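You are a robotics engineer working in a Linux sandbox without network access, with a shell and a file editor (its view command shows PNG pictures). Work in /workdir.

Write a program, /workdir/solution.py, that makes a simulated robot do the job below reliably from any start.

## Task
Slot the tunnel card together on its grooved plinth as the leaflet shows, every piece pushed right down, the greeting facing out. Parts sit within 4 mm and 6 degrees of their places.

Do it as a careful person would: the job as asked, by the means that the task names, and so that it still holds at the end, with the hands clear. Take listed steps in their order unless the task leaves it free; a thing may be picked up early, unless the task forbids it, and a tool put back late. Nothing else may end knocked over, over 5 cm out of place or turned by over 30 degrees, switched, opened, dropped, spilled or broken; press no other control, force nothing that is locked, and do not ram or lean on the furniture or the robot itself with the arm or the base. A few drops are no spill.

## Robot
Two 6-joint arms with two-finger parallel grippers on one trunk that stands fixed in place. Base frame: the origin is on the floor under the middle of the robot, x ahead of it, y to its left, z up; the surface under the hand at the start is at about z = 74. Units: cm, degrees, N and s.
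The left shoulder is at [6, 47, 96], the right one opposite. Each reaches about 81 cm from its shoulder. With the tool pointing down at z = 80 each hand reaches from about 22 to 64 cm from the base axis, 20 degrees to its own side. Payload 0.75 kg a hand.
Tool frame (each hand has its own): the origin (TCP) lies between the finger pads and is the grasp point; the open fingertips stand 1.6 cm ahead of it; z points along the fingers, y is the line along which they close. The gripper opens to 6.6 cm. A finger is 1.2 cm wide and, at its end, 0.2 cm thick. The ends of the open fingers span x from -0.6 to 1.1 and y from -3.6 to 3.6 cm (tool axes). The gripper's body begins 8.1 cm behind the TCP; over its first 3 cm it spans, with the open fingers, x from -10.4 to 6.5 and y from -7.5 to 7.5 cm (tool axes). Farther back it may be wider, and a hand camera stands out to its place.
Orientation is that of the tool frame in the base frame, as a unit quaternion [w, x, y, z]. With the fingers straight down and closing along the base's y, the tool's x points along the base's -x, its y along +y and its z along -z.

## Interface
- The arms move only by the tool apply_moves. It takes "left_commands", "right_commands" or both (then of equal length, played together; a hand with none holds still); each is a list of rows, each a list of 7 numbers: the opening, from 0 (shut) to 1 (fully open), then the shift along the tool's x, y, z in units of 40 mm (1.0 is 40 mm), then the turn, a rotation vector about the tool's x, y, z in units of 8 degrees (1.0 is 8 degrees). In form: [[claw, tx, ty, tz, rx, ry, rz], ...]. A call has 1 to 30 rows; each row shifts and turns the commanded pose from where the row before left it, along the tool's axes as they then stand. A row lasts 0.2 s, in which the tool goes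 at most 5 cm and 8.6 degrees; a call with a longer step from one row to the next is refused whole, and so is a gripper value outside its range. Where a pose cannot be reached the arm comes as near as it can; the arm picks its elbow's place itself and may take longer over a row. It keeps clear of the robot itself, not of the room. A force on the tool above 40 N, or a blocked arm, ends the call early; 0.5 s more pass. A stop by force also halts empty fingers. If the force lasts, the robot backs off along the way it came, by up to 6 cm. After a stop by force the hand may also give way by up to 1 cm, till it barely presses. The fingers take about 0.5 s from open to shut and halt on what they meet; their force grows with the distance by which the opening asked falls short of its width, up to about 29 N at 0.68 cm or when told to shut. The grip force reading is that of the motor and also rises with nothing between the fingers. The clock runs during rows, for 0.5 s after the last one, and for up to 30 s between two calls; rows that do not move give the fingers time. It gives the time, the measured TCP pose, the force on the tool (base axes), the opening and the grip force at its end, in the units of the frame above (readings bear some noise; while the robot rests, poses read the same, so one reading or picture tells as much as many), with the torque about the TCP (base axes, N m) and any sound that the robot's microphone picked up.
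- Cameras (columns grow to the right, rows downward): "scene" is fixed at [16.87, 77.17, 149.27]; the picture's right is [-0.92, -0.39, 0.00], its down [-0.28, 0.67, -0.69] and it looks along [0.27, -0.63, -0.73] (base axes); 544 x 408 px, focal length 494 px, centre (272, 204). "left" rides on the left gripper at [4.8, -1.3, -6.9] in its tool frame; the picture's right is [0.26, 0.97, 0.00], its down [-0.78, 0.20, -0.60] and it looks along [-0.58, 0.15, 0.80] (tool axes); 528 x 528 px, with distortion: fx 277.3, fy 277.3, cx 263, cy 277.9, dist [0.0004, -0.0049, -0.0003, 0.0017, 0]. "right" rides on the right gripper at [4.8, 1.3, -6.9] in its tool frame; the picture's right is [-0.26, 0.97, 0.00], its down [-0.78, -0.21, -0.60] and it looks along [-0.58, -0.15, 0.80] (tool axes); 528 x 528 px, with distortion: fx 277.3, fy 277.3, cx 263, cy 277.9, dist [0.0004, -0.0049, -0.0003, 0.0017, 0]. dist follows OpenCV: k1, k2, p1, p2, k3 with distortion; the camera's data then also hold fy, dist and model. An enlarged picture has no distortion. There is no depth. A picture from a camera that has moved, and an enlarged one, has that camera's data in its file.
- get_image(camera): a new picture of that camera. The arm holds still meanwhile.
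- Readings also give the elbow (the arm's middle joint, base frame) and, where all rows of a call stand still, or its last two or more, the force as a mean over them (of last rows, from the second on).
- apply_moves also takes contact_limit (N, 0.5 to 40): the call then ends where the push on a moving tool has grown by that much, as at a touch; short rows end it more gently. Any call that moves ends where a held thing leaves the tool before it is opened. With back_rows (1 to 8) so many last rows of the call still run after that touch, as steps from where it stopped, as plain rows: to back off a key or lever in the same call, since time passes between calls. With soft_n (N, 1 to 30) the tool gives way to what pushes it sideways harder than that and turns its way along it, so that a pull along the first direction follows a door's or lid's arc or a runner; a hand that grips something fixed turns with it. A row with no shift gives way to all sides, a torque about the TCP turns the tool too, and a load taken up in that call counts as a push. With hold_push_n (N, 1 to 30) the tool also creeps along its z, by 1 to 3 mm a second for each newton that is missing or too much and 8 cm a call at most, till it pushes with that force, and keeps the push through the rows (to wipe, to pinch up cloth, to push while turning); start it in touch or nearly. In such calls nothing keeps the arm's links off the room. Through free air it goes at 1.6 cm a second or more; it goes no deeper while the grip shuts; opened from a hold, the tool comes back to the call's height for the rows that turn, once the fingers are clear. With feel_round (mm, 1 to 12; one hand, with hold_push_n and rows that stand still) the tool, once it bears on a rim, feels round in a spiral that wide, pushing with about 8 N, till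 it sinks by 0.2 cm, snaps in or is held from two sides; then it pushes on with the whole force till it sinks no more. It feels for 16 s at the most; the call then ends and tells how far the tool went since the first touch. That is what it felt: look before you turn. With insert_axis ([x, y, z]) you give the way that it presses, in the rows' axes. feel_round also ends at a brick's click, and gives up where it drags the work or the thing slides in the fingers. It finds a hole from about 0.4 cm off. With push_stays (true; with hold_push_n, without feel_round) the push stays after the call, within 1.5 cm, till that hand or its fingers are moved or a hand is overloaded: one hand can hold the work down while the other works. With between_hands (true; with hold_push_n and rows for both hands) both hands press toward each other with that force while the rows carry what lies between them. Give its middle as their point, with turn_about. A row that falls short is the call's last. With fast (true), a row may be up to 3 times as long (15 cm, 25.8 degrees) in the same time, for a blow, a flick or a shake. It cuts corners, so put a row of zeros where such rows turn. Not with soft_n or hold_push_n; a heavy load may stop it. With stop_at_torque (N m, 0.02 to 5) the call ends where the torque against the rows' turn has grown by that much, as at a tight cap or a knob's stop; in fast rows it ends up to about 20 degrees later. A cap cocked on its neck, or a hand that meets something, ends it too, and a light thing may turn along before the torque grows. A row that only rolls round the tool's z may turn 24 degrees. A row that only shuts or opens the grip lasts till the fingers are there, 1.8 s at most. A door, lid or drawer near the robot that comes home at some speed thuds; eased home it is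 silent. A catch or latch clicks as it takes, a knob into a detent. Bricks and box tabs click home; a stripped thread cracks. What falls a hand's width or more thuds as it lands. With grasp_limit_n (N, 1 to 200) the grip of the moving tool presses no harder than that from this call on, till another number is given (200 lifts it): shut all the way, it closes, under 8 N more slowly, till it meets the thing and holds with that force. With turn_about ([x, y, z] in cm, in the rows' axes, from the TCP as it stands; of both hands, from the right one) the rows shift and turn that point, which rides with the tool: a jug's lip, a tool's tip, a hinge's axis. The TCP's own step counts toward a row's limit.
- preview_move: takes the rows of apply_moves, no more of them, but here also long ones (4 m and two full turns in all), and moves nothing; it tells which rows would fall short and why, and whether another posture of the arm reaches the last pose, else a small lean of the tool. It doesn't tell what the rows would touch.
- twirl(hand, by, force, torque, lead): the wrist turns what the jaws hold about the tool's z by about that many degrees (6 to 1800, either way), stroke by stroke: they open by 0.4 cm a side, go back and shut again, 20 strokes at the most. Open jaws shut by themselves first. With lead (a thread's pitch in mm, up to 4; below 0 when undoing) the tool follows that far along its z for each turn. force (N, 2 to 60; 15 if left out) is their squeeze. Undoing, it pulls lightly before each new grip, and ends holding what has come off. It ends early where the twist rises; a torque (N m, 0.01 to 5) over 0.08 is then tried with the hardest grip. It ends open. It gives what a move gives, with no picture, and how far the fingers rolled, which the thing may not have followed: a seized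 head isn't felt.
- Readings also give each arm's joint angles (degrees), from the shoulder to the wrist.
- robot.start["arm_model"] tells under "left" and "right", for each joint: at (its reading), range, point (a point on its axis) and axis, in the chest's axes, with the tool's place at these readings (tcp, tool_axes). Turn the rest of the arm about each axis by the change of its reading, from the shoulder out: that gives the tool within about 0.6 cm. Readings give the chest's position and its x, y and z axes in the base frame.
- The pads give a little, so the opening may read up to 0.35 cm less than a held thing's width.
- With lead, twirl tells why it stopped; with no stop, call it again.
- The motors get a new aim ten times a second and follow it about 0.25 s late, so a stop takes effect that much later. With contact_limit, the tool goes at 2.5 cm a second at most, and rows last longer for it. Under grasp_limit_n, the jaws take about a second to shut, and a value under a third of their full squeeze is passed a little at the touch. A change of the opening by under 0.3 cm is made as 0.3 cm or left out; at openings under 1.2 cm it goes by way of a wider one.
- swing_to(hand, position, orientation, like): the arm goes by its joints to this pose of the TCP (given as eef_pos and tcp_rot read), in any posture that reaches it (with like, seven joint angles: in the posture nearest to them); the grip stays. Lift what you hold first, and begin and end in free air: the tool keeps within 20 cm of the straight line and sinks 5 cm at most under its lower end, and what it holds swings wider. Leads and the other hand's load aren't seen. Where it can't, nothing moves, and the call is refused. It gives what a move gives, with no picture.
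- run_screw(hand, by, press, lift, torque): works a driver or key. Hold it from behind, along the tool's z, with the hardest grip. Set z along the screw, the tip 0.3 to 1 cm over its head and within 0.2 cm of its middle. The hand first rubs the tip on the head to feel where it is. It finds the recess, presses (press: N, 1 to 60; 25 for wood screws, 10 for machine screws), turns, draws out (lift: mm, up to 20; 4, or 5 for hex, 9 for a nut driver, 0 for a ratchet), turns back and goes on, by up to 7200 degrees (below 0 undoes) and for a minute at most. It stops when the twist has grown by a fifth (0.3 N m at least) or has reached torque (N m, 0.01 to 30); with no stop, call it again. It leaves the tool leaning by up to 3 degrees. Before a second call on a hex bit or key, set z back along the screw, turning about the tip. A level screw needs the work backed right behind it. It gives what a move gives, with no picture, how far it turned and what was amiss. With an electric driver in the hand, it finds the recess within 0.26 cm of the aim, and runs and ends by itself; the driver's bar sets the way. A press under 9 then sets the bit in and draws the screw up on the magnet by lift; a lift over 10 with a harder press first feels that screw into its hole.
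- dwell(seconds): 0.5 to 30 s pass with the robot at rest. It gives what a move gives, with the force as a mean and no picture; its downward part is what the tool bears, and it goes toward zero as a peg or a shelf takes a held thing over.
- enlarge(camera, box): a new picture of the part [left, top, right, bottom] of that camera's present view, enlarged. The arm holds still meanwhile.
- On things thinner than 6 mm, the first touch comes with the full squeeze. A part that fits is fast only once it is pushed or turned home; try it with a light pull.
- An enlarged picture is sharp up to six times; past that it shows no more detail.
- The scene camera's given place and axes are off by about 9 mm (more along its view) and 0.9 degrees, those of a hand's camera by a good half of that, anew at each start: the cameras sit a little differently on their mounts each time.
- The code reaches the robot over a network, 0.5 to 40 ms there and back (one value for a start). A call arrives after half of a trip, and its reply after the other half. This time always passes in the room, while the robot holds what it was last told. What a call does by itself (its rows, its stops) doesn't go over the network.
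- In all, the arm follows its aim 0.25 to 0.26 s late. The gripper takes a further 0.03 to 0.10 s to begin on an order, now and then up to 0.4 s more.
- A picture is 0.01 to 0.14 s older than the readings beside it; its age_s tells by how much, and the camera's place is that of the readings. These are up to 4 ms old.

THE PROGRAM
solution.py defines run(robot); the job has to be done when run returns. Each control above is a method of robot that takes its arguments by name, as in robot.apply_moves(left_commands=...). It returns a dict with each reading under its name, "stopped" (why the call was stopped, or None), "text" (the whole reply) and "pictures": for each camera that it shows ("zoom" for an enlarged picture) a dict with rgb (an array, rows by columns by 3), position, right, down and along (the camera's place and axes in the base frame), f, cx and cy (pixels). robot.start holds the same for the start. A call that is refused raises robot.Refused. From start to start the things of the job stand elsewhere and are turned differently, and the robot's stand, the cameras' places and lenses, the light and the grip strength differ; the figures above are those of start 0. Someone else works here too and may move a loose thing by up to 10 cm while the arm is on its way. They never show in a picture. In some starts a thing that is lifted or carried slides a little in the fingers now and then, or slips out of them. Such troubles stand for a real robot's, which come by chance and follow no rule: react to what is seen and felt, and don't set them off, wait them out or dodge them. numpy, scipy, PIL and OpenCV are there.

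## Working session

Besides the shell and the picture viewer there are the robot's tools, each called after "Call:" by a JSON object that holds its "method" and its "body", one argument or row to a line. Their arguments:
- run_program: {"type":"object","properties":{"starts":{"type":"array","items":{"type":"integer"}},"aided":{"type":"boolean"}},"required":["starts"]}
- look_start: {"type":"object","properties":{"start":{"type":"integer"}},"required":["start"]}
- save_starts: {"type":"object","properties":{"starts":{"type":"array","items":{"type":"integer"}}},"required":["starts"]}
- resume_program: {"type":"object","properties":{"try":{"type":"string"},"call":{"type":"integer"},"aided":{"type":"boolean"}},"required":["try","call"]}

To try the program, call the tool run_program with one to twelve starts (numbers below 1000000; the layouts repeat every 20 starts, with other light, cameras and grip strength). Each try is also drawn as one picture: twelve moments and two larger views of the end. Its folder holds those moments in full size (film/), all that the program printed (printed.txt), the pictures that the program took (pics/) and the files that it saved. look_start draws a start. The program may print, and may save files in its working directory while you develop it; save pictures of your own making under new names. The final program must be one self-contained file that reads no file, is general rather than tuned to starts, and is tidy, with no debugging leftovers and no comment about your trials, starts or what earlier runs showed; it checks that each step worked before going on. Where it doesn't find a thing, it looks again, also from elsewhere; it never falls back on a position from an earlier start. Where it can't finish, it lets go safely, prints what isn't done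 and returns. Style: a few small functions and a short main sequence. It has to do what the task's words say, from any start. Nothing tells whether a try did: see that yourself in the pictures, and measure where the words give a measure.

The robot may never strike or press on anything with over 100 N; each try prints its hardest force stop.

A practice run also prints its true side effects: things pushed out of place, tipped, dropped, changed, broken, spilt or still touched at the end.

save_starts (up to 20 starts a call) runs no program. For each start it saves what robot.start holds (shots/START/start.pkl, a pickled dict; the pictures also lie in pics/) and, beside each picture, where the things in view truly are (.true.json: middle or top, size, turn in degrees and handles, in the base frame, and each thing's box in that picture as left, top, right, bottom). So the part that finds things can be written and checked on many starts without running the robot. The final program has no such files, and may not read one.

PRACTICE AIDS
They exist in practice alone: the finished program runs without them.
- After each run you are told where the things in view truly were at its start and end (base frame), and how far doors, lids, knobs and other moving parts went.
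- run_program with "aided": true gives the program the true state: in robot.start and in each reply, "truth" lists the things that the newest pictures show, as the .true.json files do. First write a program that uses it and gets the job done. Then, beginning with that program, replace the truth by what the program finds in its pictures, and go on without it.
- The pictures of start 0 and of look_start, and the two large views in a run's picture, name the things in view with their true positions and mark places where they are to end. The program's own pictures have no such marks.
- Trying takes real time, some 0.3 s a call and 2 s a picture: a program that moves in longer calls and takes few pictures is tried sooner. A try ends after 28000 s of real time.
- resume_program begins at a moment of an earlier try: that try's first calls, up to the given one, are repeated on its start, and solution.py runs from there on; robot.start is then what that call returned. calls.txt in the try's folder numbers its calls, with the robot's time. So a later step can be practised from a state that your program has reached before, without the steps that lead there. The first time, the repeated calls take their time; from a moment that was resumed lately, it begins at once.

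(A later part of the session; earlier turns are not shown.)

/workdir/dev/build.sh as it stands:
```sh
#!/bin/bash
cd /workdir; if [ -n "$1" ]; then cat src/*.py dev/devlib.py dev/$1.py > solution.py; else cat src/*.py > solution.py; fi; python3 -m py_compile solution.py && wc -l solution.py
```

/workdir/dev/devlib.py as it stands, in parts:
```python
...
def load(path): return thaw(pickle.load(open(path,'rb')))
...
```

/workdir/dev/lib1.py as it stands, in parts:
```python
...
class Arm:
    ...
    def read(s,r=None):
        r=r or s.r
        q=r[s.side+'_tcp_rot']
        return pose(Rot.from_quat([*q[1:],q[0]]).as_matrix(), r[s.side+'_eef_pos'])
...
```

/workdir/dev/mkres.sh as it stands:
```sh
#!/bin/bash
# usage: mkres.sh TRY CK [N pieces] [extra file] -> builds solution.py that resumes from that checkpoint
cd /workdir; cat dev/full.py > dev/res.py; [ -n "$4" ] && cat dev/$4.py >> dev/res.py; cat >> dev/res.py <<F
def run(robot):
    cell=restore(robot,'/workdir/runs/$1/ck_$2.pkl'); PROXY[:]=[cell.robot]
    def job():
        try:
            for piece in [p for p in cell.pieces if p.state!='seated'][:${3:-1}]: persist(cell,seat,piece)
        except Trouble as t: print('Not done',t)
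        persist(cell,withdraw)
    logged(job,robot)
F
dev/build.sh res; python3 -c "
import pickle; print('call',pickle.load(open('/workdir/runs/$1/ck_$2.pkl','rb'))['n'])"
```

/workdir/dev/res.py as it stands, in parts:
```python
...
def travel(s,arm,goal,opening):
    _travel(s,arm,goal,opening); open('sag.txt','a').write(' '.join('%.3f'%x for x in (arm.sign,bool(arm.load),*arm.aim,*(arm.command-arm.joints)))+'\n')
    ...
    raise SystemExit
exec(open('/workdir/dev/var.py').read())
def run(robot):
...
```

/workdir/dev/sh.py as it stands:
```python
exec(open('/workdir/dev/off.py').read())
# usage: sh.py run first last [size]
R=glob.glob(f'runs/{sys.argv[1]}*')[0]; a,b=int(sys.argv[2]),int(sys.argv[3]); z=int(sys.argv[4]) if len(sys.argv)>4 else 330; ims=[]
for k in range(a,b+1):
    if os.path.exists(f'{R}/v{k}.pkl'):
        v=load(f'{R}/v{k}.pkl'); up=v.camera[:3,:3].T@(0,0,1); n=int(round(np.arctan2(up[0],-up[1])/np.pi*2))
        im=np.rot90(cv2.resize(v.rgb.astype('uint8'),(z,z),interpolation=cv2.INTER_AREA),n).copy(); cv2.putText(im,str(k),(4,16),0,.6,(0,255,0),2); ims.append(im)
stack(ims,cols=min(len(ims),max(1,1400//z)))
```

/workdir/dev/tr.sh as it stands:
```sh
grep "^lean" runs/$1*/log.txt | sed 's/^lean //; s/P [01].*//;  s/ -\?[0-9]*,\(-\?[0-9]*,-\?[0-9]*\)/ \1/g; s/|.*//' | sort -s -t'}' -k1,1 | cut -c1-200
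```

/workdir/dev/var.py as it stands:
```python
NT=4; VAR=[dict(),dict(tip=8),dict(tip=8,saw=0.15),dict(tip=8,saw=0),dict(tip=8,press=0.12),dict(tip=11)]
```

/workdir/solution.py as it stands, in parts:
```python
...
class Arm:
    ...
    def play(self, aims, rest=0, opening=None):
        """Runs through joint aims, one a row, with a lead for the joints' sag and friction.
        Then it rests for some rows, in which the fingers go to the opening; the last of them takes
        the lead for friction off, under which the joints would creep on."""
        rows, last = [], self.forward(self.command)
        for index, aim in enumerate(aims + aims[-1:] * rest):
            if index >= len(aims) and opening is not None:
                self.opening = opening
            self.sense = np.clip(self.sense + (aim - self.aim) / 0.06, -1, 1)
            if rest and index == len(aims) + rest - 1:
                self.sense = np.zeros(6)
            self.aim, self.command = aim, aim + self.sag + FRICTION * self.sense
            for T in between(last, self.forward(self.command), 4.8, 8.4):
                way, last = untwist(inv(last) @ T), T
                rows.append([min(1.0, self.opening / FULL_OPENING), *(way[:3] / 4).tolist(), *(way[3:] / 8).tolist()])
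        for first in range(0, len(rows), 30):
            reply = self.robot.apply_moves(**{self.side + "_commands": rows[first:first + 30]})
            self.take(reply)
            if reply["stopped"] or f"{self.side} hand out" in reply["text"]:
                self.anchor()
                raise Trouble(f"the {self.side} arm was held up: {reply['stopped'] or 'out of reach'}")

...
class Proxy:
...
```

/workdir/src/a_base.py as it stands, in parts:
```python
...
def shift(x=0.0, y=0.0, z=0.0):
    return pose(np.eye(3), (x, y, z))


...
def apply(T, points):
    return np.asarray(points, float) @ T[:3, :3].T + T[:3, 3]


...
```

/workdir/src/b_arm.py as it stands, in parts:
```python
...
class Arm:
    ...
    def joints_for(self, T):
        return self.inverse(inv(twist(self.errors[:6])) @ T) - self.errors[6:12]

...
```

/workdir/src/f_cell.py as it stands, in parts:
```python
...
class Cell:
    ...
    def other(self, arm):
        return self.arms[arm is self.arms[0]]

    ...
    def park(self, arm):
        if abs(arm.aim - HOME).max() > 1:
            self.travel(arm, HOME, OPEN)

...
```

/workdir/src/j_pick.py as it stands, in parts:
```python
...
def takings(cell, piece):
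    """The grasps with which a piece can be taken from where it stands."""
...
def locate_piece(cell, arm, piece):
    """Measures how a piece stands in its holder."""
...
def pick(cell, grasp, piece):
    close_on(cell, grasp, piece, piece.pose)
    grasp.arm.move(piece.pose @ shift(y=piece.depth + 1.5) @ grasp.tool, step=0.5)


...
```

Call:
{"method": "resume_program", "body": {
  "try": "039_start65",
  "call": 177
}}

```text
start 65: the program ran to its end; ended at 954 s after 185 calls; force stops 7, the hardest at 40 N; side effects: layer purple is still touched; picture: runs/048_start65/film.png
truly, at the start (base frame, cm): grooved plinth middle [36.1, 3.3, 76.3], turned 101.0 degrees; yellow back panel middle [51.7, 36.2, 80.7], turned -90.0 degrees; purple frame middle [41.9, -27.4, 80.7], turned -90.0 degrees; green frame middle [32.4, 36.2, 80.7], turned -90.0 degrees; pink frame middle [51.4, -27.4, 80.7], turned -90.0 degrees; white frame middle [41.9, 36.2, 80.7], turned -90.0 degrees; slotted strip middle [46.7, 21.2, 76.8], turned -90.0 degrees; slotted strip middle [37.2, 21.2, 76.8], turned -90.0 degrees; orange card butterfly middle [32.7, -24.6, 78.1], turned -90.0 degrees; blue card butterfly middle [32.7, -12.6, 78.1], turned -90.0 degrees; greeting plaque middle [44.7, -12.4, 76.9], turned -90.0 degrees; grey project board middle [41.7, 4.4, 75.1], turned -90.0 degrees; tunnel card leaflet middle [70.5, -2.9, 87.3], turned -83.0 degrees
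truly, at the end (base frame, cm): grooved plinth middle [35.0, 1.9, 76.3], turned -86.0 degrees; yellow back panel middle [40.9, 2.3, 81.9], turned -86.0 degrees; purple frame middle [41.8, -40.3, 81.7], turned 14.0 degrees; green frame middle [32.3, 36.2, 80.7], turned -90.0 degrees; pink frame middle [51.3, -27.4, 80.7], turned -90.0 degrees; white frame middle [41.8, 36.2, 80.7], turned -90.0 degrees; slotted strip middle [46.7, 21.2, 76.8], turned -90.0 degrees; slotted strip middle [37.2, 21.2, 76.8], turned -90.0 degrees; orange card butterfly middle [32.6, -24.6, 78.1], turned -90.0 degrees; blue card butterfly middle [32.7, -12.6, 78.1], turned -90.0 degrees; greeting plaque middle [44.6, -12.4, 76.9], turned -90.0 degrees; grey project board middle [41.7, 4.4, 75.1], turned -90.0 degrees; tunnel card leaflet middle [70.5, -2.9, 87.3], turned -83.0 degrees
the purple frame is not seen in the fingers.
the purple frame is not seen in the fingers.
the purple frame is not seen in the fingers.
the purple frame is not seen in the fingers.
the purple frame is not seen in the fingers.
the right arm was held up: stopped in row 3 (right hand): the force on the tool passed its limit at 40 N (the readings are from after the sto
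the right arm was held up: stopped in row 5 (right hand): the force on the tool passed its limit at 40 N (the readings are from after the sto
the right arm was held up: stopped in row 4 (right hand): the force on the tool passed its limit at 40 N (the readings are from after the sto
the right arm was held up: stopped in row 5 (right hand): the force on the tool passed its limit at 40 N (the readings are from after the sto
the right arm was held up: stopped in row 5 (right hand): the force on the tool passed its limit at 40 N (the readings are from after the sto
the right arm was held up: stopped in row 3 (right hand): the force on the tool passed its limit at 40 N (the readings are from after the sto
the right arm was held up: stopped in row 3 (right hand): the force on the tool passed its limit at 40 N (the readings are from after the sto
Not done too many setbacks
Not done: CRASH Trouble('too many setbacks')
```

```bash
cd /workdir; bash dev/tr.sh 048
```

```text
{}:
```

```bash
cd /workdir; head -40 runs/048*/log.txt | cut -c1-330; python3 dev/sh.py 048 186 250 340
```

```text
CHECKPOINT purpl 177

== purple frame waiting r+5.1/+45c r+5.1/+45c 0.26 1 0 177
L 0.99 [ 0.05 -0.02 -0.05  0.16 -0.05 -0.1 ]
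L 0.88 [ 0.01  0.01 -0.02  3.73  0.01 -0.  ]
closed [-0.03 -0.02 -0.07] 0.1 190
P 0.75 [ 0.   -0.01  0.04] P 0.75 [0.02 0.02 0.02] 0.21 0.21 0.29 d [ 0.11 -0.03  0.   -0.31 -0.44  0.98] 
RAISED measure < w < bring < put_in < seat < seat < persist 198
Setback: the purple frame is not seen in the fingers.
board [ 42.32   4.67 -89.61] 0.82
CHECKPOINT purpl2 209

== purple frame held r+5.1/+45c r+5.1/+45c 0.23 1 0 209
P 0.84 [-0.01 -0.03 -0.01] P 0.6 [0.01 0.03 0.06] 0.20 0.26 0.26 d [-0.04 -0.05 -0.14  1.23 -0.24  1.27] 
RAISED measure < w < bring < put_in < seat < seat < persist 217
Setback: the purple frame is not seen in the fingers.
board [ 42.34   4.64 -89.57] 0.69
CHECKPOINT purpl3 228

== purple frame held r+5.1/+45c r+5.1/+45c 0.23 1 0 228
P 0.72 [ 0.03 -0.05 -0.04] P 0.59 [-0.01  0.05  0.09] 0.16 0.22 0.23 d [ 0.05  0.01  0.24 -1.27  0.87  0.38] 
RAISED measure < w < bring < put_in < seat < seat < persist 236
Setback: the purple frame is not seen in the fingers.
board [ 42.31   4.67 -89.57] 0.57
CHECKPOINT purpl4 248

== purple frame held r+5.1/+45c r+5.1/+45c 0.23 1 0 248
P 0.83 [0.01 0.02 0.17] P 0.76 [-0.01 -0.    0.03] 0.28 0.28 0.26 d [ 0.02 -0.03  0.19 -1.57  1.32  0.86] 
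RAISED measure < w < bring < put_in < seat < seat < persist 256
Setback: the purple frame is not seen in the fingers.
board [ 42.3    4.68 -89.58] 0.73
CHECKPOINT purpl5 269

== purple frame held r+5.1/+45c r+5.1/+45c 0.23 1 0 269
P 0.86 [ 0.02 -0.03  0.01] P 0.8 [-0.06  0.01  0.27] 0.25 0.33 0.41 d [-1.32  0.35  0.08 -0.12  0.08  4.86] at [-0.14  2.74  0.22  2.59 -0.17  0.1 ] 277
P 0.82 [-0.11  0.05  0.49] 0.24 0.30 0.34 d [0.02 0.   0.12 0.57 1.03 0.52] 
RAISED measure < w < find_groove < put_in < seat < seat < persist 281
Setback: the purple frame is not seen in the fingers.
board [ 42.34   4.65 -89.54] 0.64
CHECKPOINT purpl6 295
```

View /workdir/pics/a.png

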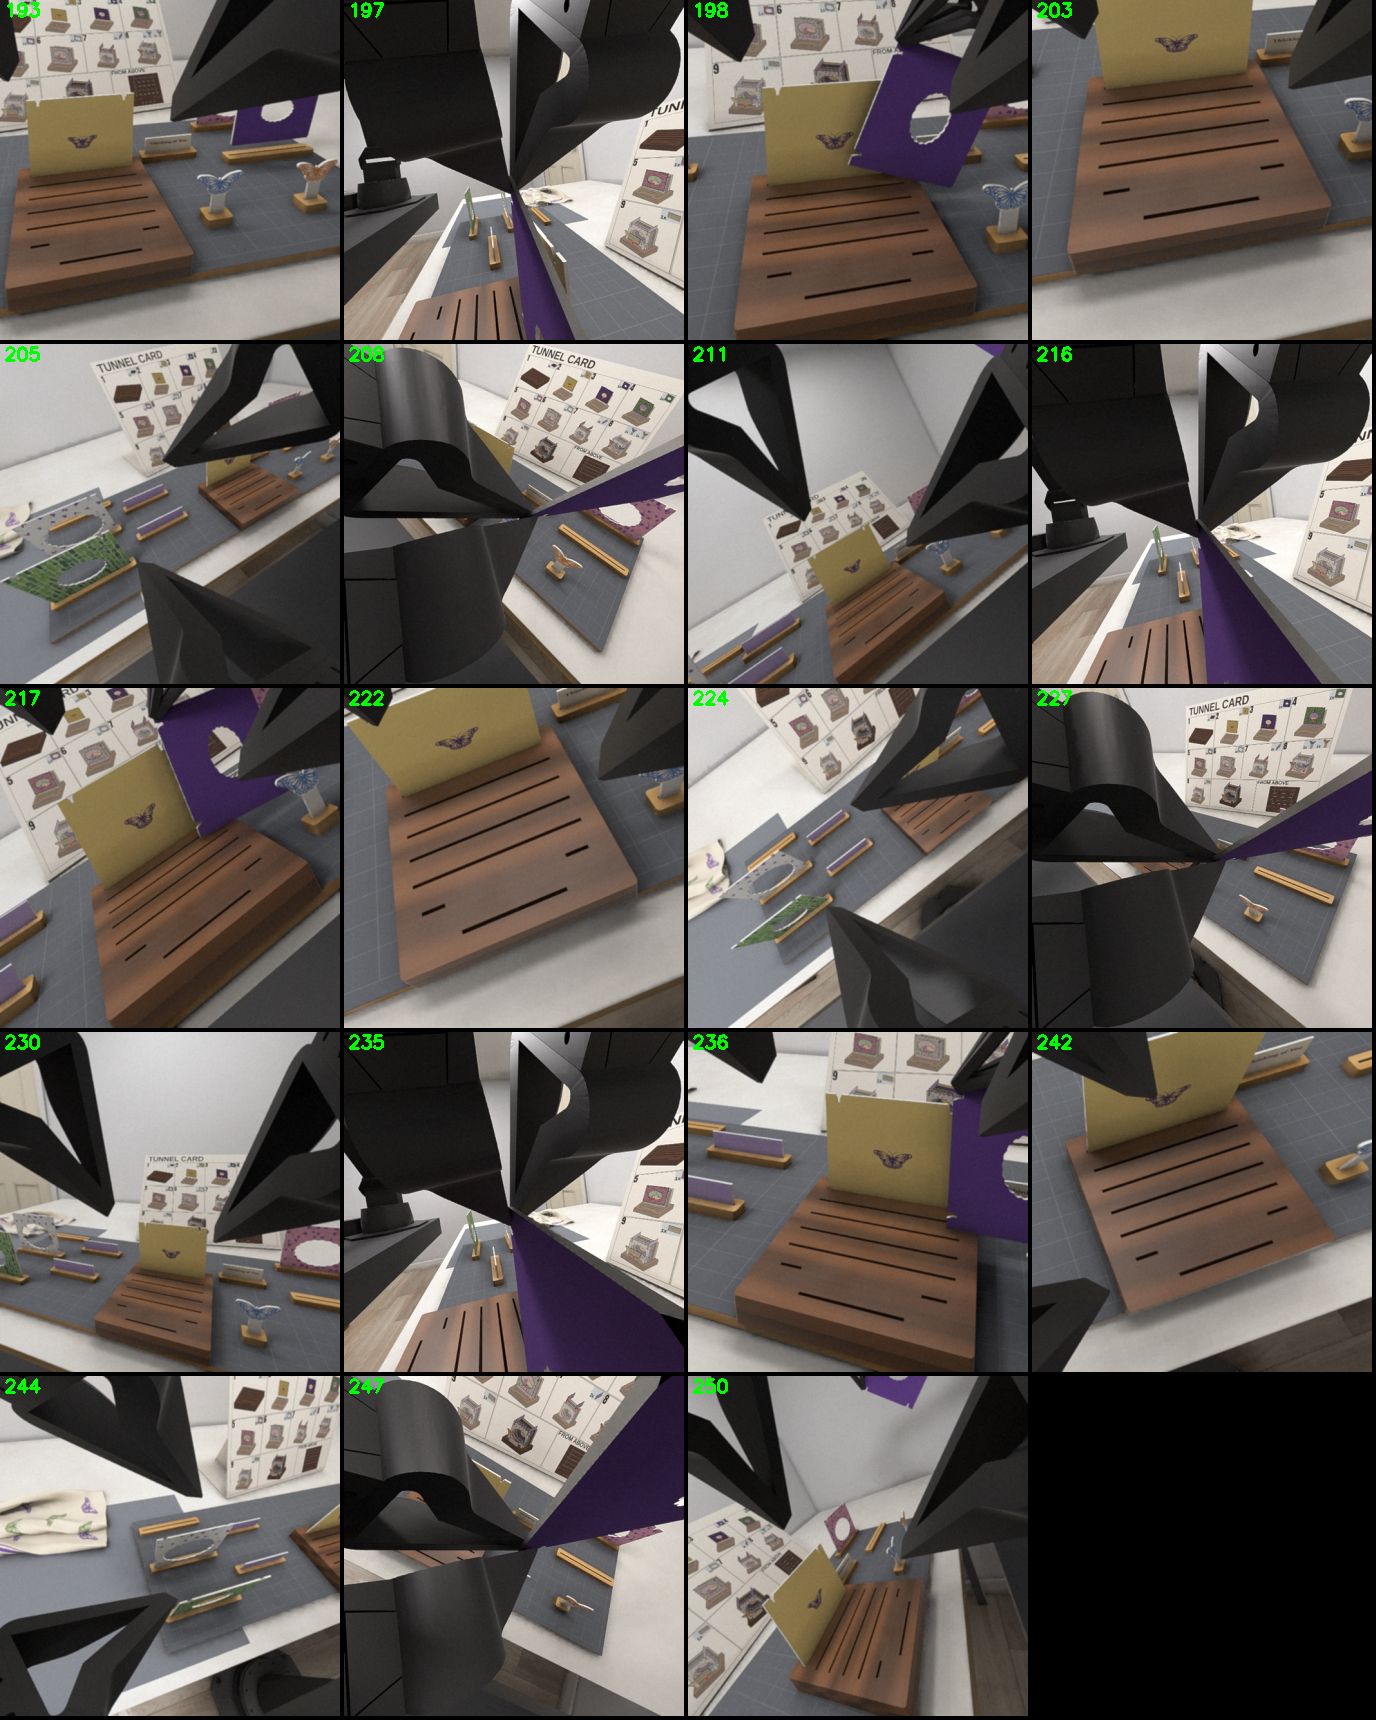

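```bash
cd /workdir; cat > dev/x15.py <<'E'
_call=Proxy.__getattr__
def ga(s,name):
    f=_call(s,name)
    def call(**kw):
        r=f(**kw); a=CELL[0].arms[1] if CELL else None
        if name=='apply_moves' and a is not None and a.load:
            t=[t for t in _call(s,'get_image')(camera='left')['truth'] if 'purple' in t['name']]
            print('Not done',s.n,r['time'],len(list(kw.values())[0]),list(kw)[0][0],r['right_finger_force'],r['right_width'],np.array(r['right_eef_pos']),t and (t[0]['centre'],t[0]['yaw'],t[0]['tilt']))
        return r
    return call
Proxy.__getattr__=ga
def find_groove(cell,put): raise SystemExit
def clear_hands(cell): raise SystemExit
E
dev/mkres.sh 039_start65 purpl 1 x15; sed -i 's/for first in range(0, len(rows), 30):/for first in range(0, len(rows), N_ := 3 if self.load else 30):/; s/rows\[first:first + 30\]/rows[first:first + N_]/' solution.py
```

```text
1627 solution.py
call 177
```

Call:
{"method": "resume_program", "body": {
  "try": "039_start65",
  "call": 177,
  "aided": true
}}

```text
start 65: the program ran to its end; ended at 484 s after 39 calls; force stops 0; side effects: layer purple is still touched; picture: runs/049_start65/film.png
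truly, at the start (base frame, cm): grooved plinth middle [36.1, 3.3, 76.3], turned 101.0 degrees; yellow back panel middle [51.7, 36.2, 80.7], turned -90.0 degrees; purple frame middle [41.9, -27.4, 80.7], turned -90.0 degrees; green frame middle [32.4, 36.2, 80.7], turned -90.0 degrees; pink frame middle [51.4, -27.4, 80.7], turned -90.0 degrees; white frame middle [41.9, 36.2, 80.7], turned -90.0 degrees; slotted strip middle [46.7, 21.2, 76.8], turned -90.0 degrees; slotted strip middle [37.2, 21.2, 76.8], turned -90.0 degrees; orange card butterfly middle [32.7, -24.6, 78.1], turned -90.0 degrees; blue card butterfly middle [32.7, -12.6, 78.1], turned -90.0 degrees; greeting plaque middle [44.7, -12.4, 76.9], turned -90.0 degrees; grey project board middle [41.7, 4.4, 75.1], turned -90.0 degrees; tunnel card leaflet middle [70.5, -2.9, 87.3], turned -83.0 degrees
truly, at the end (base frame, cm): grooved plinth middle [34.9, 1.0, 76.3], turned -89.0 degrees; yellow back panel middle [40.7, 1.0, 81.9], turned -89.0 degrees; purple frame middle [38.6, 0.4, 84.7], turned -89.0 degrees; green frame middle [32.3, 36.2, 80.7], turned -90.0 degrees; pink frame middle [51.3, -27.4, 80.7], turned -90.0 degrees; white frame middle [41.8, 36.2, 80.7], turned -90.0 degrees; slotted strip middle [46.7, 21.2, 76.8], turned -90.0 degrees; slotted strip middle [37.2, 21.2, 76.8], turned -90.0 degrees; orange card butterfly middle [32.7, -24.6, 78.1], turned -90.0 degrees; blue card butterfly middle [32.7, -12.6, 78.1], turned -90.0 degrees; greeting plaque middle [44.7, -12.4, 76.9], turned -90.0 degrees; grey project board middle [41.7, 4.4, 75.1], turned -90.0 degrees; tunnel card leaflet middle [70.5, -2.9, 87.3], turned -83.0 degrees
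Not done 192 467.7 3 r 33.2 0.1 [ 42.55 -33.96  88.08] ([41.8, -27.4, 81.8], -90.0, 4)
Not done 194 468.9 3 r 32.7 0.1 [ 42.35 -33.95  89.51] ([41.7, -27.4, 83.3], -90.0, 4)
Not done 196 474.2 21 l 33.1 0.1 [ 42.49 -33.98  89.75] ([41.8, -27.4, 83.5], -90.0, 4)
Not done 199 475.8 3 r 32.9 0.1 [ 40.08 -29.75  94.36] ([38.9, -22.9, 88.3], -88.0, 3)
Not done 201 476.9 3 r 32.8 0.1 [ 36.56 -25.87  99.2 ] ([34.8, -18.9, 93.4], -86.0, 7)
Not done 203 478.1 3 r 32.8 0.07 [ 38.8  -19.43  96.85] ([37.4, -12.3, 91.1], -87.0, 6)
Not done 205 479.3 3 r 32.9 0.07 [ 39.69 -12.67  93.69] ([38.6, -5.5, 88.1], -88.0, 6)
Not done 207 480.5 3 r 32.6 0.07 [39.41 -8.05 91.22] ([38.6, -0.9, 85.6], -89.0, 6)
Not done 209 481.7 3 r 33.3 0.07 [39.47 -8.   91.29] ([38.6, -0.8, 85.7], -89.0, 6)
Not done 211 482.6 2 r 33.6 0.07 [39.39 -6.85 90.24] ([38.5, 0.3, 84.7], -89.0, 6)
Not done 213 483.6 2 r 32.8 0.07 [39.44 -6.78 90.27] ([38.6, 0.4, 84.7], -89.0, 6)
yel 0.10 pur 2.88[ 0.66 -0.11  2.8 ] t6 gre 35.46 t4 pin 32.91 t4 whi 36.41 t4 lef 18.34 y89 rig 27.40 y89 ora 30.92 blu 8.53 gre 20.83
```

```bash
cd /workdir; cat > dev/x16.py <<'E'
exec(open('/workdir/dev/var.py').read())
def put_in(cell,piece):
    piece.kind.grips=GRIPS
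    take=min(takings(cell,piece),key=lambda g:g.cost); arm=take.arm
    cell.park(cell.other(arm)); locate_piece(cell,arm,piece); pick(cell,take,piece)
    A=shift(z=5)@arm.tool; B=shift(-4,arm.sign*14,3)@A; out=[]
    for k in range(24):
        cell.travel(arm,arm.joints_for((A,B)[k%2]),0)
        t=[t for t in cell.robot.get_image(camera='scene')['truth'] if piece.name[:4] in t['name']]
        if not t: out.append('?'); continue
        d=apply(inv(arm.carried),t[0]['centre'])-(0,piece.kind.height/2,0); out.append(f"{d[0]:.1f},{d[1]:.1f}t{t[0]['tilt']}")
    print('Not done',' '.join(out)); raise SystemExit
def clear_hands(cell): raise SystemExit
E
echo "GRIPS=[(0,9.2,t) for t in (0,20,35)]" > dev/var.py
dev/mkres.sh 039_start65 purpl 1 x16
```

```text
1627 solution.py
call 177
```

Call:
{"method": "resume_program", "body": {
  "try": "039_start65",
  "call": 177,
  "aided": true
}}

```text
start 65: the program ran to its end; ended at 519 s after 61 calls; force stops 0; side effects: layer purple is still touched; picture: runs/050_start65/film.png
truly, at the start (base frame, cm): grooved plinth middle [36.1, 3.3, 76.3], turned 101.0 degrees; yellow back panel middle [51.7, 36.2, 80.7], turned -90.0 degrees; purple frame middle [41.9, -27.4, 80.7], turned -90.0 degrees; green frame middle [32.4, 36.2, 80.7], turned -90.0 degrees; pink frame middle [51.4, -27.4, 80.7], turned -90.0 degrees; white frame middle [41.9, 36.2, 80.7], turned -90.0 degrees; slotted strip middle [46.7, 21.2, 76.8], turned -90.0 degrees; slotted strip middle [37.2, 21.2, 76.8], turned -90.0 degrees; orange card butterfly middle [32.7, -24.6, 78.1], turned -90.0 degrees; blue card butterfly middle [32.7, -12.6, 78.1], turned -90.0 degrees; greeting plaque middle [44.7, -12.4, 76.9],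 turned -90.0 degrees; grey project board middle [41.7, 4.4, 75.1], turned -90.0 degrees; tunnel card leaflet middle [70.5, -2.9, 87.3], turned -83.0 degrees
truly, at the end (base frame, cm): grooved plinth middle [34.9, 1.0, 76.3], turned -89.0 degrees; yellow back panel middle [40.7, 1.0, 81.9], turned -89.0 degrees; purple frame middle [37.8, -13.4, 90.5], turned -90.0 degrees; green frame middle [32.3, 36.2, 80.7], turned -90.0 degrees; pink frame middle [51.3, -27.4, 80.7], turned -90.0 degrees; white frame middle [41.8, 36.2, 80.7], turned -90.0 degrees; slotted strip middle [46.7, 21.2, 76.8], turned -90.0 degrees; slotted strip middle [37.2, 21.2, 76.8], turned -90.0 degrees; orange card butterfly middle [32.7, -24.6, 78.1], turned -90.0 degrees; blue card butterfly middle [32.7, -12.6, 78.1], turned -90.0 degrees; greeting plaque middle [44.7, -12.4, 76.9], turned -90.0 degrees; grey project board middle [41.7, 4.4, 75.1], turned -90.0 degrees; tunnel card leaflet middle [70.5, -2.9, 87.3], turned -83.0 degrees
Not done 0.2,0.1t3 0.2,0.1t3 0.2,0.1t3 0.2,0.1t3 0.2,0.1t3 0.2,0.2t4 0.2,0.1t3 0.2,0.1t4 0.2,0.1t3 0.2,0.1t3 0.2,0.0t3 0.3,0.1t3 0.3,0.1t3 0.2,0.1t4 0.3,0.1t3 0.3,0.1t3 0.3,0.1t3 0.2,0.1t4 0.3,0.1t3 0.2,0.1t4 0.4,-0.5t3 0.3,-0.4t4 0.3,-0.5t3 0.3,-0.5t3
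yel 0.10 pur 16.85 t3 gre 35.46 t4 pin 32.91 t4 whi 36.41 t4 lef 18.34 y89 rig 27.40 y89 ora 30.92 blu 8.53 gre 20.83
```

```bash
cd /workdir; echo "GRIPS=[(5.1,9.8,45)]" > dev/var.py
```

```text
(no output)
```

Call:
{"method": "resume_program", "body": {
  "try": "039_start65",
  "call": 177,
  "aided": true
}}

```text
start 65: the program ran to its end; ended at 532 s after 61 calls; force stops 0; side effects: layer purple is still touched; picture: runs/051_start65/film.png
truly, at the start (base frame, cm): grooved plinth middle [36.1, 3.3, 76.3], turned 101.0 degrees; yellow back panel middle [51.7, 36.2, 80.7], turned -90.0 degrees; purple frame middle [41.9, -27.4, 80.7], turned -90.0 degrees; green frame middle [32.4, 36.2, 80.7], turned -90.0 degrees; pink frame middle [51.4, -27.4, 80.7], turned -90.0 degrees; white frame middle [41.9, 36.2, 80.7], turned -90.0 degrees; slotted strip middle [46.7, 21.2, 76.8], turned -90.0 degrees; slotted strip middle [37.2, 21.2, 76.8], turned -90.0 degrees; orange card butterfly middle [32.7, -24.6, 78.1], turned -90.0 degrees; blue card butterfly middle [32.7, -12.6, 78.1], turned -90.0 degrees; greeting plaque middle [44.7, -12.4, 76.9], turned -90.0 degrees; grey project board middle [41.7, 4.4, 75.1], turned -90.0 degrees; tunnel card leaflet middle [70.5, -2.9, 87.3], turned -83.0 degrees
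truly, at the end (base frame, cm): grooved plinth middle [34.9, 1.0, 76.3], turned -89.0 degrees; yellow back panel middle [40.7, 1.0, 81.9], turned -89.0 degrees; purple frame middle [37.8, -14.5, 90.6], turned -91.0 degrees; green frame middle [32.3, 36.2, 80.7], turned -90.0 degrees; pink frame middle [51.3, -27.4, 80.7], turned -90.0 degrees; white frame middle [41.8, 36.2, 80.7], turned -90.0 degrees; slotted strip middle [46.7, 21.2, 76.8], turned -90.0 degrees; slotted strip middle [37.2, 21.2, 76.8], turned -90.0 degrees; orange card butterfly middle [32.7, -24.6, 78.1], turned -90.0 degrees; blue card butterfly middle [32.7, -12.6, 78.1], turned -90.0 degrees; greeting plaque middle [44.7, -12.4, 76.9], turned -90.0 degrees; grey project board middle [41.7, 4.4, 75.1], turned -90.0 degrees; tunnel card leaflet middle [70.5, -2.9, 87.3], turned -83.0 degrees
Not done 0.2,0.1t4 0.1,0.1t4 0.5,-0.3t6 0.5,-0.3t6 0.5,-0.3t6 0.5,-0.3t6 0.7,-0.6t8 0.7,-0.6t8 1.1,-1.0t12 1.1,-1.0t12 1.1,-1.0t12 1.1,-1.0t12 1.1,-1.0t12 1.1,-1.0t12 1.1,-1.0t12 1.1,-1.1t12 1.2,-1.0t12 1.1,-1.0t12 1.2,-1.0t12 1.1,-1.0t12 1.1,-0.9t12 1.1,-1.1t12 1.1,-1.0t12 1.1,-1.0t12
yel 0.10 pur 17.86 t12 gre 35.46 t4 pin 32.91 t4 whi 36.41 t4 lef 18.34 y89 rig 27.40 y89 ora 30.92 blu 8.53 gre 20.83
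```

```bash
cd /workdir; cat > dev/var.py <<'E'
NT=4; VAR=[dict(),dict(tip=8),dict(tip=8,saw=0.15),dict(tip=8,saw=0),dict(tip=8,press=0.12),dict(tip=11)]
E
dev/mkres.sh 039_start70 pink 1 x14;  python3 -c "
import pickle; print('call',pickle.load(open('/workdir/runs/039_start62/ck_white.pkl','rb'))['n'])"
```

```text
1655 solution.py
call 257
call 291
```

Call:
{"method": "resume_program", "body": {
  "try": "039_start70",
  "call": 257
}}

```text
start 70: the program ran to its end; ended at 1333 s after 593 calls; force stops 0; side effects: layer pink is still touched; picture: runs/052_start70/film.png
truly, at the start (base frame, cm): grooved plinth middle [45.2, 19.2, 76.3], turned -10.0 degrees; yellow back panel middle [51.5, 50.9, 80.7], turned -91.0 degrees; purple frame middle [40.1, -12.4, 80.7], turned -91.0 degrees; green frame middle [32.3, 51.4, 80.7], turned -91.0 degrees; pink frame middle [49.6, -12.7, 80.7], turned -91.0 degrees; white frame middle [41.7, 51.2, 80.7], turned -91.0 degrees; slotted strip middle [46.2, 36.0, 76.8], turned -91.0 degrees; slotted strip middle [36.7, 36.3, 76.8], turned -91.0 degrees; orange card butterfly middle [31.0, -9.4, 78.1], turned -91.0 degrees; blue card butterfly middle [31.3, 2.6, 78.1], turned -91.0 degrees; greeting plaque middle [43.3, 2.5, 76.9], turned -91.0 degrees; grey project board middle [40.7, 19.4, 75.1], turned -91.0 degrees; tunnel card leaflet middle [71.6, 13.6, 87.3], turned -93.0 degrees
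truly, at the end (base frame, cm): grooved plinth middle [33.7, 13.0, 76.3], turned -77.0 degrees; yellow back panel middle [39.6, 14.4, 81.9], turned -77.0 degrees; purple frame middle [37.5, 13.9, 81.9], turned -77.0 degrees; green frame middle [35.7, 13.5, 81.9], turned -77.0 degrees; pink frame middle [33.4, 12.8, 83.7], turned -77.0 degrees; white frame middle [41.6, 51.1, 80.7], turned -91.0 degrees; slotted strip middle [46.1, 36.0, 76.8], turned -91.0 degrees; slotted strip middle [36.6, 36.3, 76.8], turned -91.0 degrees; orange card butterfly middle [31.0, -9.4, 78.1], turned -91.0 degrees; blue card butterfly middle [31.3, 2.6, 78.1], turned -91.0 degrees; greeting plaque middle [43.3, 2.5, 76.9], turned -91.0 degrees; grey project board middle [40.7, 19.4, 75.1], turned -91.0 degrees; tunnel card leaflet middle [71.6, 13.6, 87.3], turned -93.0 degrees
Not done {} ok/0.20/+0 ok/0.13/-0 ok/0.08/-0 ok/0.08/-0
Not done {tip:8} NO/0.13/-0 ok/0.21/-0 NO/0.01/-0 ok/0.07/+0
Not done {tip:8,saw:0.15} ok/0.04/-0 ok/0.07/-0 ok/0.04/-0 ok/0.03/+0
Not done {tip:8,saw:0} ok/0.10/-0 ok/0.05/-0 NO/0.26/-0 ok/0.07/+0
Not done {tip:8,press:0.12} NO/0.07/-0 ok/0.20/-0 ok/0.04/-0 ok/0.00/+0
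Not done {tip:11} ok/0.14/-0 NO/0.01/-0 ok/0.07/-0 ok/0.01/-0
```

```bash
cd /workdir; bash dev/tr.sh 052; dev/mkres.sh 039_start62 white 1 x14
```

```text
{}: 4,-36 4,-32 5,-21 6,-14 5,1 -38,11
{}: 6,-31 7,-22 6,-3 7,3 6,13 -31,19
{}: 3,-30 4,-34 5,-30 3,-19 1,-2 1,1 3,14 -64,24
{}: 7,-40 6,-45 5,-24 7,-21 4,-13 6,8 6,8 -46,26
{tip:11}: 11,-26 7,-17 9,-9 6,-4 -28,17
{tip:11}: 9,-31 13,-35 -3,-14 -1,-3 -3,-4 -2,5 0,12 -1,21 -2,41 -2,44 -2,56 -2,58 -1,56 -2,74
{tip:11}: 5,-21 3,-27 2,-16 2,-8 2,6 -14,12
{tip:11}: 3,-27 3,-33 2,-24 2,-15 4,-0 3,2 -51,21
{tip:8}: 7,-28 7,-24 6,-17 6,-17 6,-6 7,7 -37,18
{tip:8}: 7,-26 8,-29 8,-21 8,-20 8,-17 7,-4 7,2 -42,14
{tip:8}: 7,-35 5,-15 5,-17 4,-3 4,6 4,5 4,29 5,34 4,40 6,54 6,65
{tip:8}: 3,-23 5,-25 5,-13 4,-6 4,4 -47,22
{tip:8,press:0.12}: 9,-30 9,-36 9,-35 9,-29 10,-20 8,-12 9,0 8,6 7,15 -57,22
{tip:8,press:0.12}: 7,-23 6,-26 6,-23 6,-11 8,2 7,3 7,6 -32,13
{tip:8,press:0.12}: 3,-30 3,-35 3,-13 2,2 -35,13
{tip:8,press:0.12}: 4,-22 6,-23 7,-4 5,-2 -14,13
{tip:8,saw:0}: 8,-34 7,-28 6,-25 7,-17 7,-12 5,-5 5,-0 8,15 -5,27 -5,28 -6,31 -6,33 -15,39 -20,46
{tip:8,saw:0}: 4,-31 5,-25 5,-24 5,-13 2,-4 2,-4 5,1 5,21 -17,25
{tip:8,saw:0}: 3,-33 4,-30 3,-18 4,-12 4,-10 3,-1 2,5 2,12 2,14 2,18 2,25 -6,46 -12,48 -10,55 -15,58 -18,77
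{tip:8,saw:0}: 3,-31 3,-28 4,-16 1,-9 0,-3 0,6 2,10 -1,18 0,33 -17,35
{tip:8,saw:0.15}: 7,-31 12,-52 11,-37 9,-30 9,-20 9,-16 6,-10 9,1 5,5 7,14 -6,27 -34,28
{tip:8,saw:0.15}: 6,-36 7,-32 10,-26 3,-16 5,-8 6,3 0,18 -6,21 -7,24 -22,26
{tip:8,saw:0.15}: 7,-26 7,-26 7,-29 7,-17 5,-18 5,-2 5,11 -15,17
{tip:8,saw:0.15}: 4,-27 5,-30 7,-29 6,-17 4,-1 5,8 5,19 -12,24
1655 solution.py
call 291
```

Call:
{"method": "resume_program", "body": {
  "try": "039_start62",
  "call": 291
}}

```text
start 62: the program ran to its end; ended at 3857 s after 1115 calls; force stops 0; side effects: none; picture: runs/053_start62/film.png
truly, at the start (base frame, cm): grooved plinth middle [41.8, 6.6, 76.3], turned -83.0 degrees; yellow back panel middle [46.5, 40.1, 80.7], turned -90.0 degrees; purple frame middle [37.3, -23.6, 80.7], turned -90.0 degrees; green frame middle [27.2, 39.9, 80.7], turned -90.0 degrees; pink frame middle [46.8, -23.5, 80.7], turned -90.0 degrees; white frame middle [36.7, 40.0, 80.7], turned -90.0 degrees; slotted strip middle [41.6, 25.0, 76.8], turned -90.0 degrees; slotted strip middle [32.1, 24.9, 76.8], turned -90.0 degrees; orange card butterfly middle [28.0, -20.9, 78.1], turned -90.0 degrees; blue card butterfly middle [27.9, -8.9, 78.1], turned -90.0 degrees; greeting plaque middle [39.9, -8.6, 76.9], turned -90.0 degrees; grey project board middle [36.8, 8.2, 75.1], turned -90.0 degrees; tunnel card leaflet middle [64.9, -1.5, 87.3], turned -84.0 degrees
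truly, at the end (base frame, cm): grooved plinth middle [28.5, 0.7, 76.3], turned -97.0 degrees; yellow back panel middle [34.3, 0.0, 81.9], turned -97.0 degrees; purple frame middle [32.3, 0.2, 81.9], turned -97.0 degrees; green frame middle [30.3, 0.5, 81.9], turned -97.0 degrees; pink frame middle [28.3, 0.7, 81.9], turned -97.0 degrees; white frame middle [32.7, -23.5, 78.7], turned -89.0 degrees; slotted strip middle [41.4, 25.0, 76.8], turned -89.0 degrees; slotted strip middle [31.9, 24.9, 76.8], turned -89.0 degrees; orange card butterfly middle [27.8, -20.8, 78.1], turned -89.0 degrees; blue card butterfly middle [27.9, -8.9, 78.1], turned -89.0 degrees; greeting plaque middle [39.9, -8.6, 76.9], turned -89.0 degrees
the plinth is not where it was.
the left arm does not reach [27.5 13.5 87.7].
the plinth is not where it was.
the right arm does not reach [25.4 -5.4 86. ].
the plinth would not face the robot.
the plinth would not face the robot.
Not done too many setbacks
```

```bash
cd /workdir; bash dev/tr.sh 053 | head -30; grep -n -A1 "^RAISED" runs/053*/log.txt | cut -c1-200 | head -30; grep -c "^push" runs/053*/log.txt; grep "^push" runs/053*/log.txt | head -20 | tr '\n' ' '
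```

```text
{}: 5,-35 3,-32 2,-22 1,-10 2,-5 -2,-2 -0,3 -2,9 -1,21 -6,37 -5,49 -4,64
{}: -0,-22 1,-29 -1,-23 -2,-16 -1,-11 -3,-4 -2,5 -3,20 -3,23 -5,26 -5,35 -2,45 -2,46 -4,62
{}: 6,-36 8,-24 6,-14 6,-9 -5,11 -30,15
{}: 9,-34 10,-26 15,-23 15,-22 9,-16 8,-8 6,-2 4,8 5,16 5,25 4,33 6,45 5,51 6,59 6,65
{}: 9,-49 11,-26 11,-20 8,-9 8,3 6,11 4,20 4,22 6,28 3,36 2,40 3,53 2,65
{tip:11}: 8,-37 9,-31 10,-16 10,-5 8,3 -10,13
{tip:8}: -2,-38 -0,-43 1,-49 -1,-34 -1,-28 -2,-15 -0,-0 -2,3 -7,17 -5,32 -2,46 -3,48 -4,60
{tip:8}: 7,-30 9,-18 9,-17 11,-4 11,0 11,6 9,19 6,32 -25,40
{tip:8}: 28,-44 27,-23 29,-13 28,-1 27,3 21,13 23,11 20,16 19,23 18,24 16,37 16,43 12,42 11,52 7,64
{tip:8,press:0.12}: 5,-26 6,-20 3,-11 7,-5 5,1 -10,13
{tip:8,saw:0}: 10,-44 10,-35 11,-27 11,-20 11,-11 8,-6 10,1 9,6 10,10 10,14 8,15 8,23 9,35 8,37 6,47 -13,72
{tip:8,saw:0}: 15,-46 13,-38 16,-35 13,-29 13,-22 13,-19 13,-10 13,-10 11,-2 12,-1 11,4
{tip:8,saw:0.15}:
{tip:8,saw:0.15}: 4,-32 4,-21 7,-18 6,-1 6,-7 5,18 -19,20
{tip:8,saw:0.15}: 9,-33 8,-22 6,-18 10,-10 7,-10 8,-10 7,8 -9,28
11:RAISED seat_view < measure < w < find_groove < put_in < seat < seat 334
12-Setback: the plinth is not where it was.
--
26:RAISED line < move < move < slot_in < find_groove < put_in < seat 409
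27-Setback: the left arm does not reach [27.5 13.5 87.7].
--
55:RAISED seat_view < measure < w < find_groove < put_in < seat < seat 608
56-Setback: the plinth is not where it was.
--
73:RAISED line < move < move < slot_in < find_groove < put_in < seat 718
74-Setback: the right arm does not reach [25.4 -5.4 86. ].
--
122:RAISED arrange < persist < job < logged < run < <module> < _run_code 1035
123-Setback: the plinth would not face the robot.
--
171:RAISED arrange < persist < job < logged < run < <module> < _run_code 1366
172-Setback: the plinth would not face the robot.
--
174:RAISED persist < job < logged < run < <module> < _run_code < _run_module_as_main 1366
175-Not done too many setbacks
90
push [ 5.74 -8.07 -0.39] 737 push [ 6.17 -8.05 -1.44] 744 push [ 6.56 -8.06 -2.63] 752 push [ 7.02 -8.03 -4.55] 760 push [ 7.36 -8.02 -6.32] 767 push [ 7.38 -7.99 -6.7 ] 774 push [ 7.39 -7.86 -7.58] 781 push [ 7.38 -7.85 -7.57] 787 push [ 7.39 -7.84 -7.57] 795 push [ 7.41 -7.85 -7.67] 801 push [ 7.38 -7.83 -7.44] 807 push [ 7.35 -7.85 -7.56] 814 push [ 7.4  -7.84 -7.6 ] 821 push [ 7.39 -7.83 -7.61] 828 push [ 7.36 -7.85 -7.57] 834 push [ 7.38 -7.75 -7.41] 841 push [ 7.39 -7.85 -7.6 ] 848 push [ 7.38 -7.85 -7.58] 854 push [ 7.42 -7.84 -7.6 ] 861 push [ 7.39 -7.85 -7.58] 868 
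```

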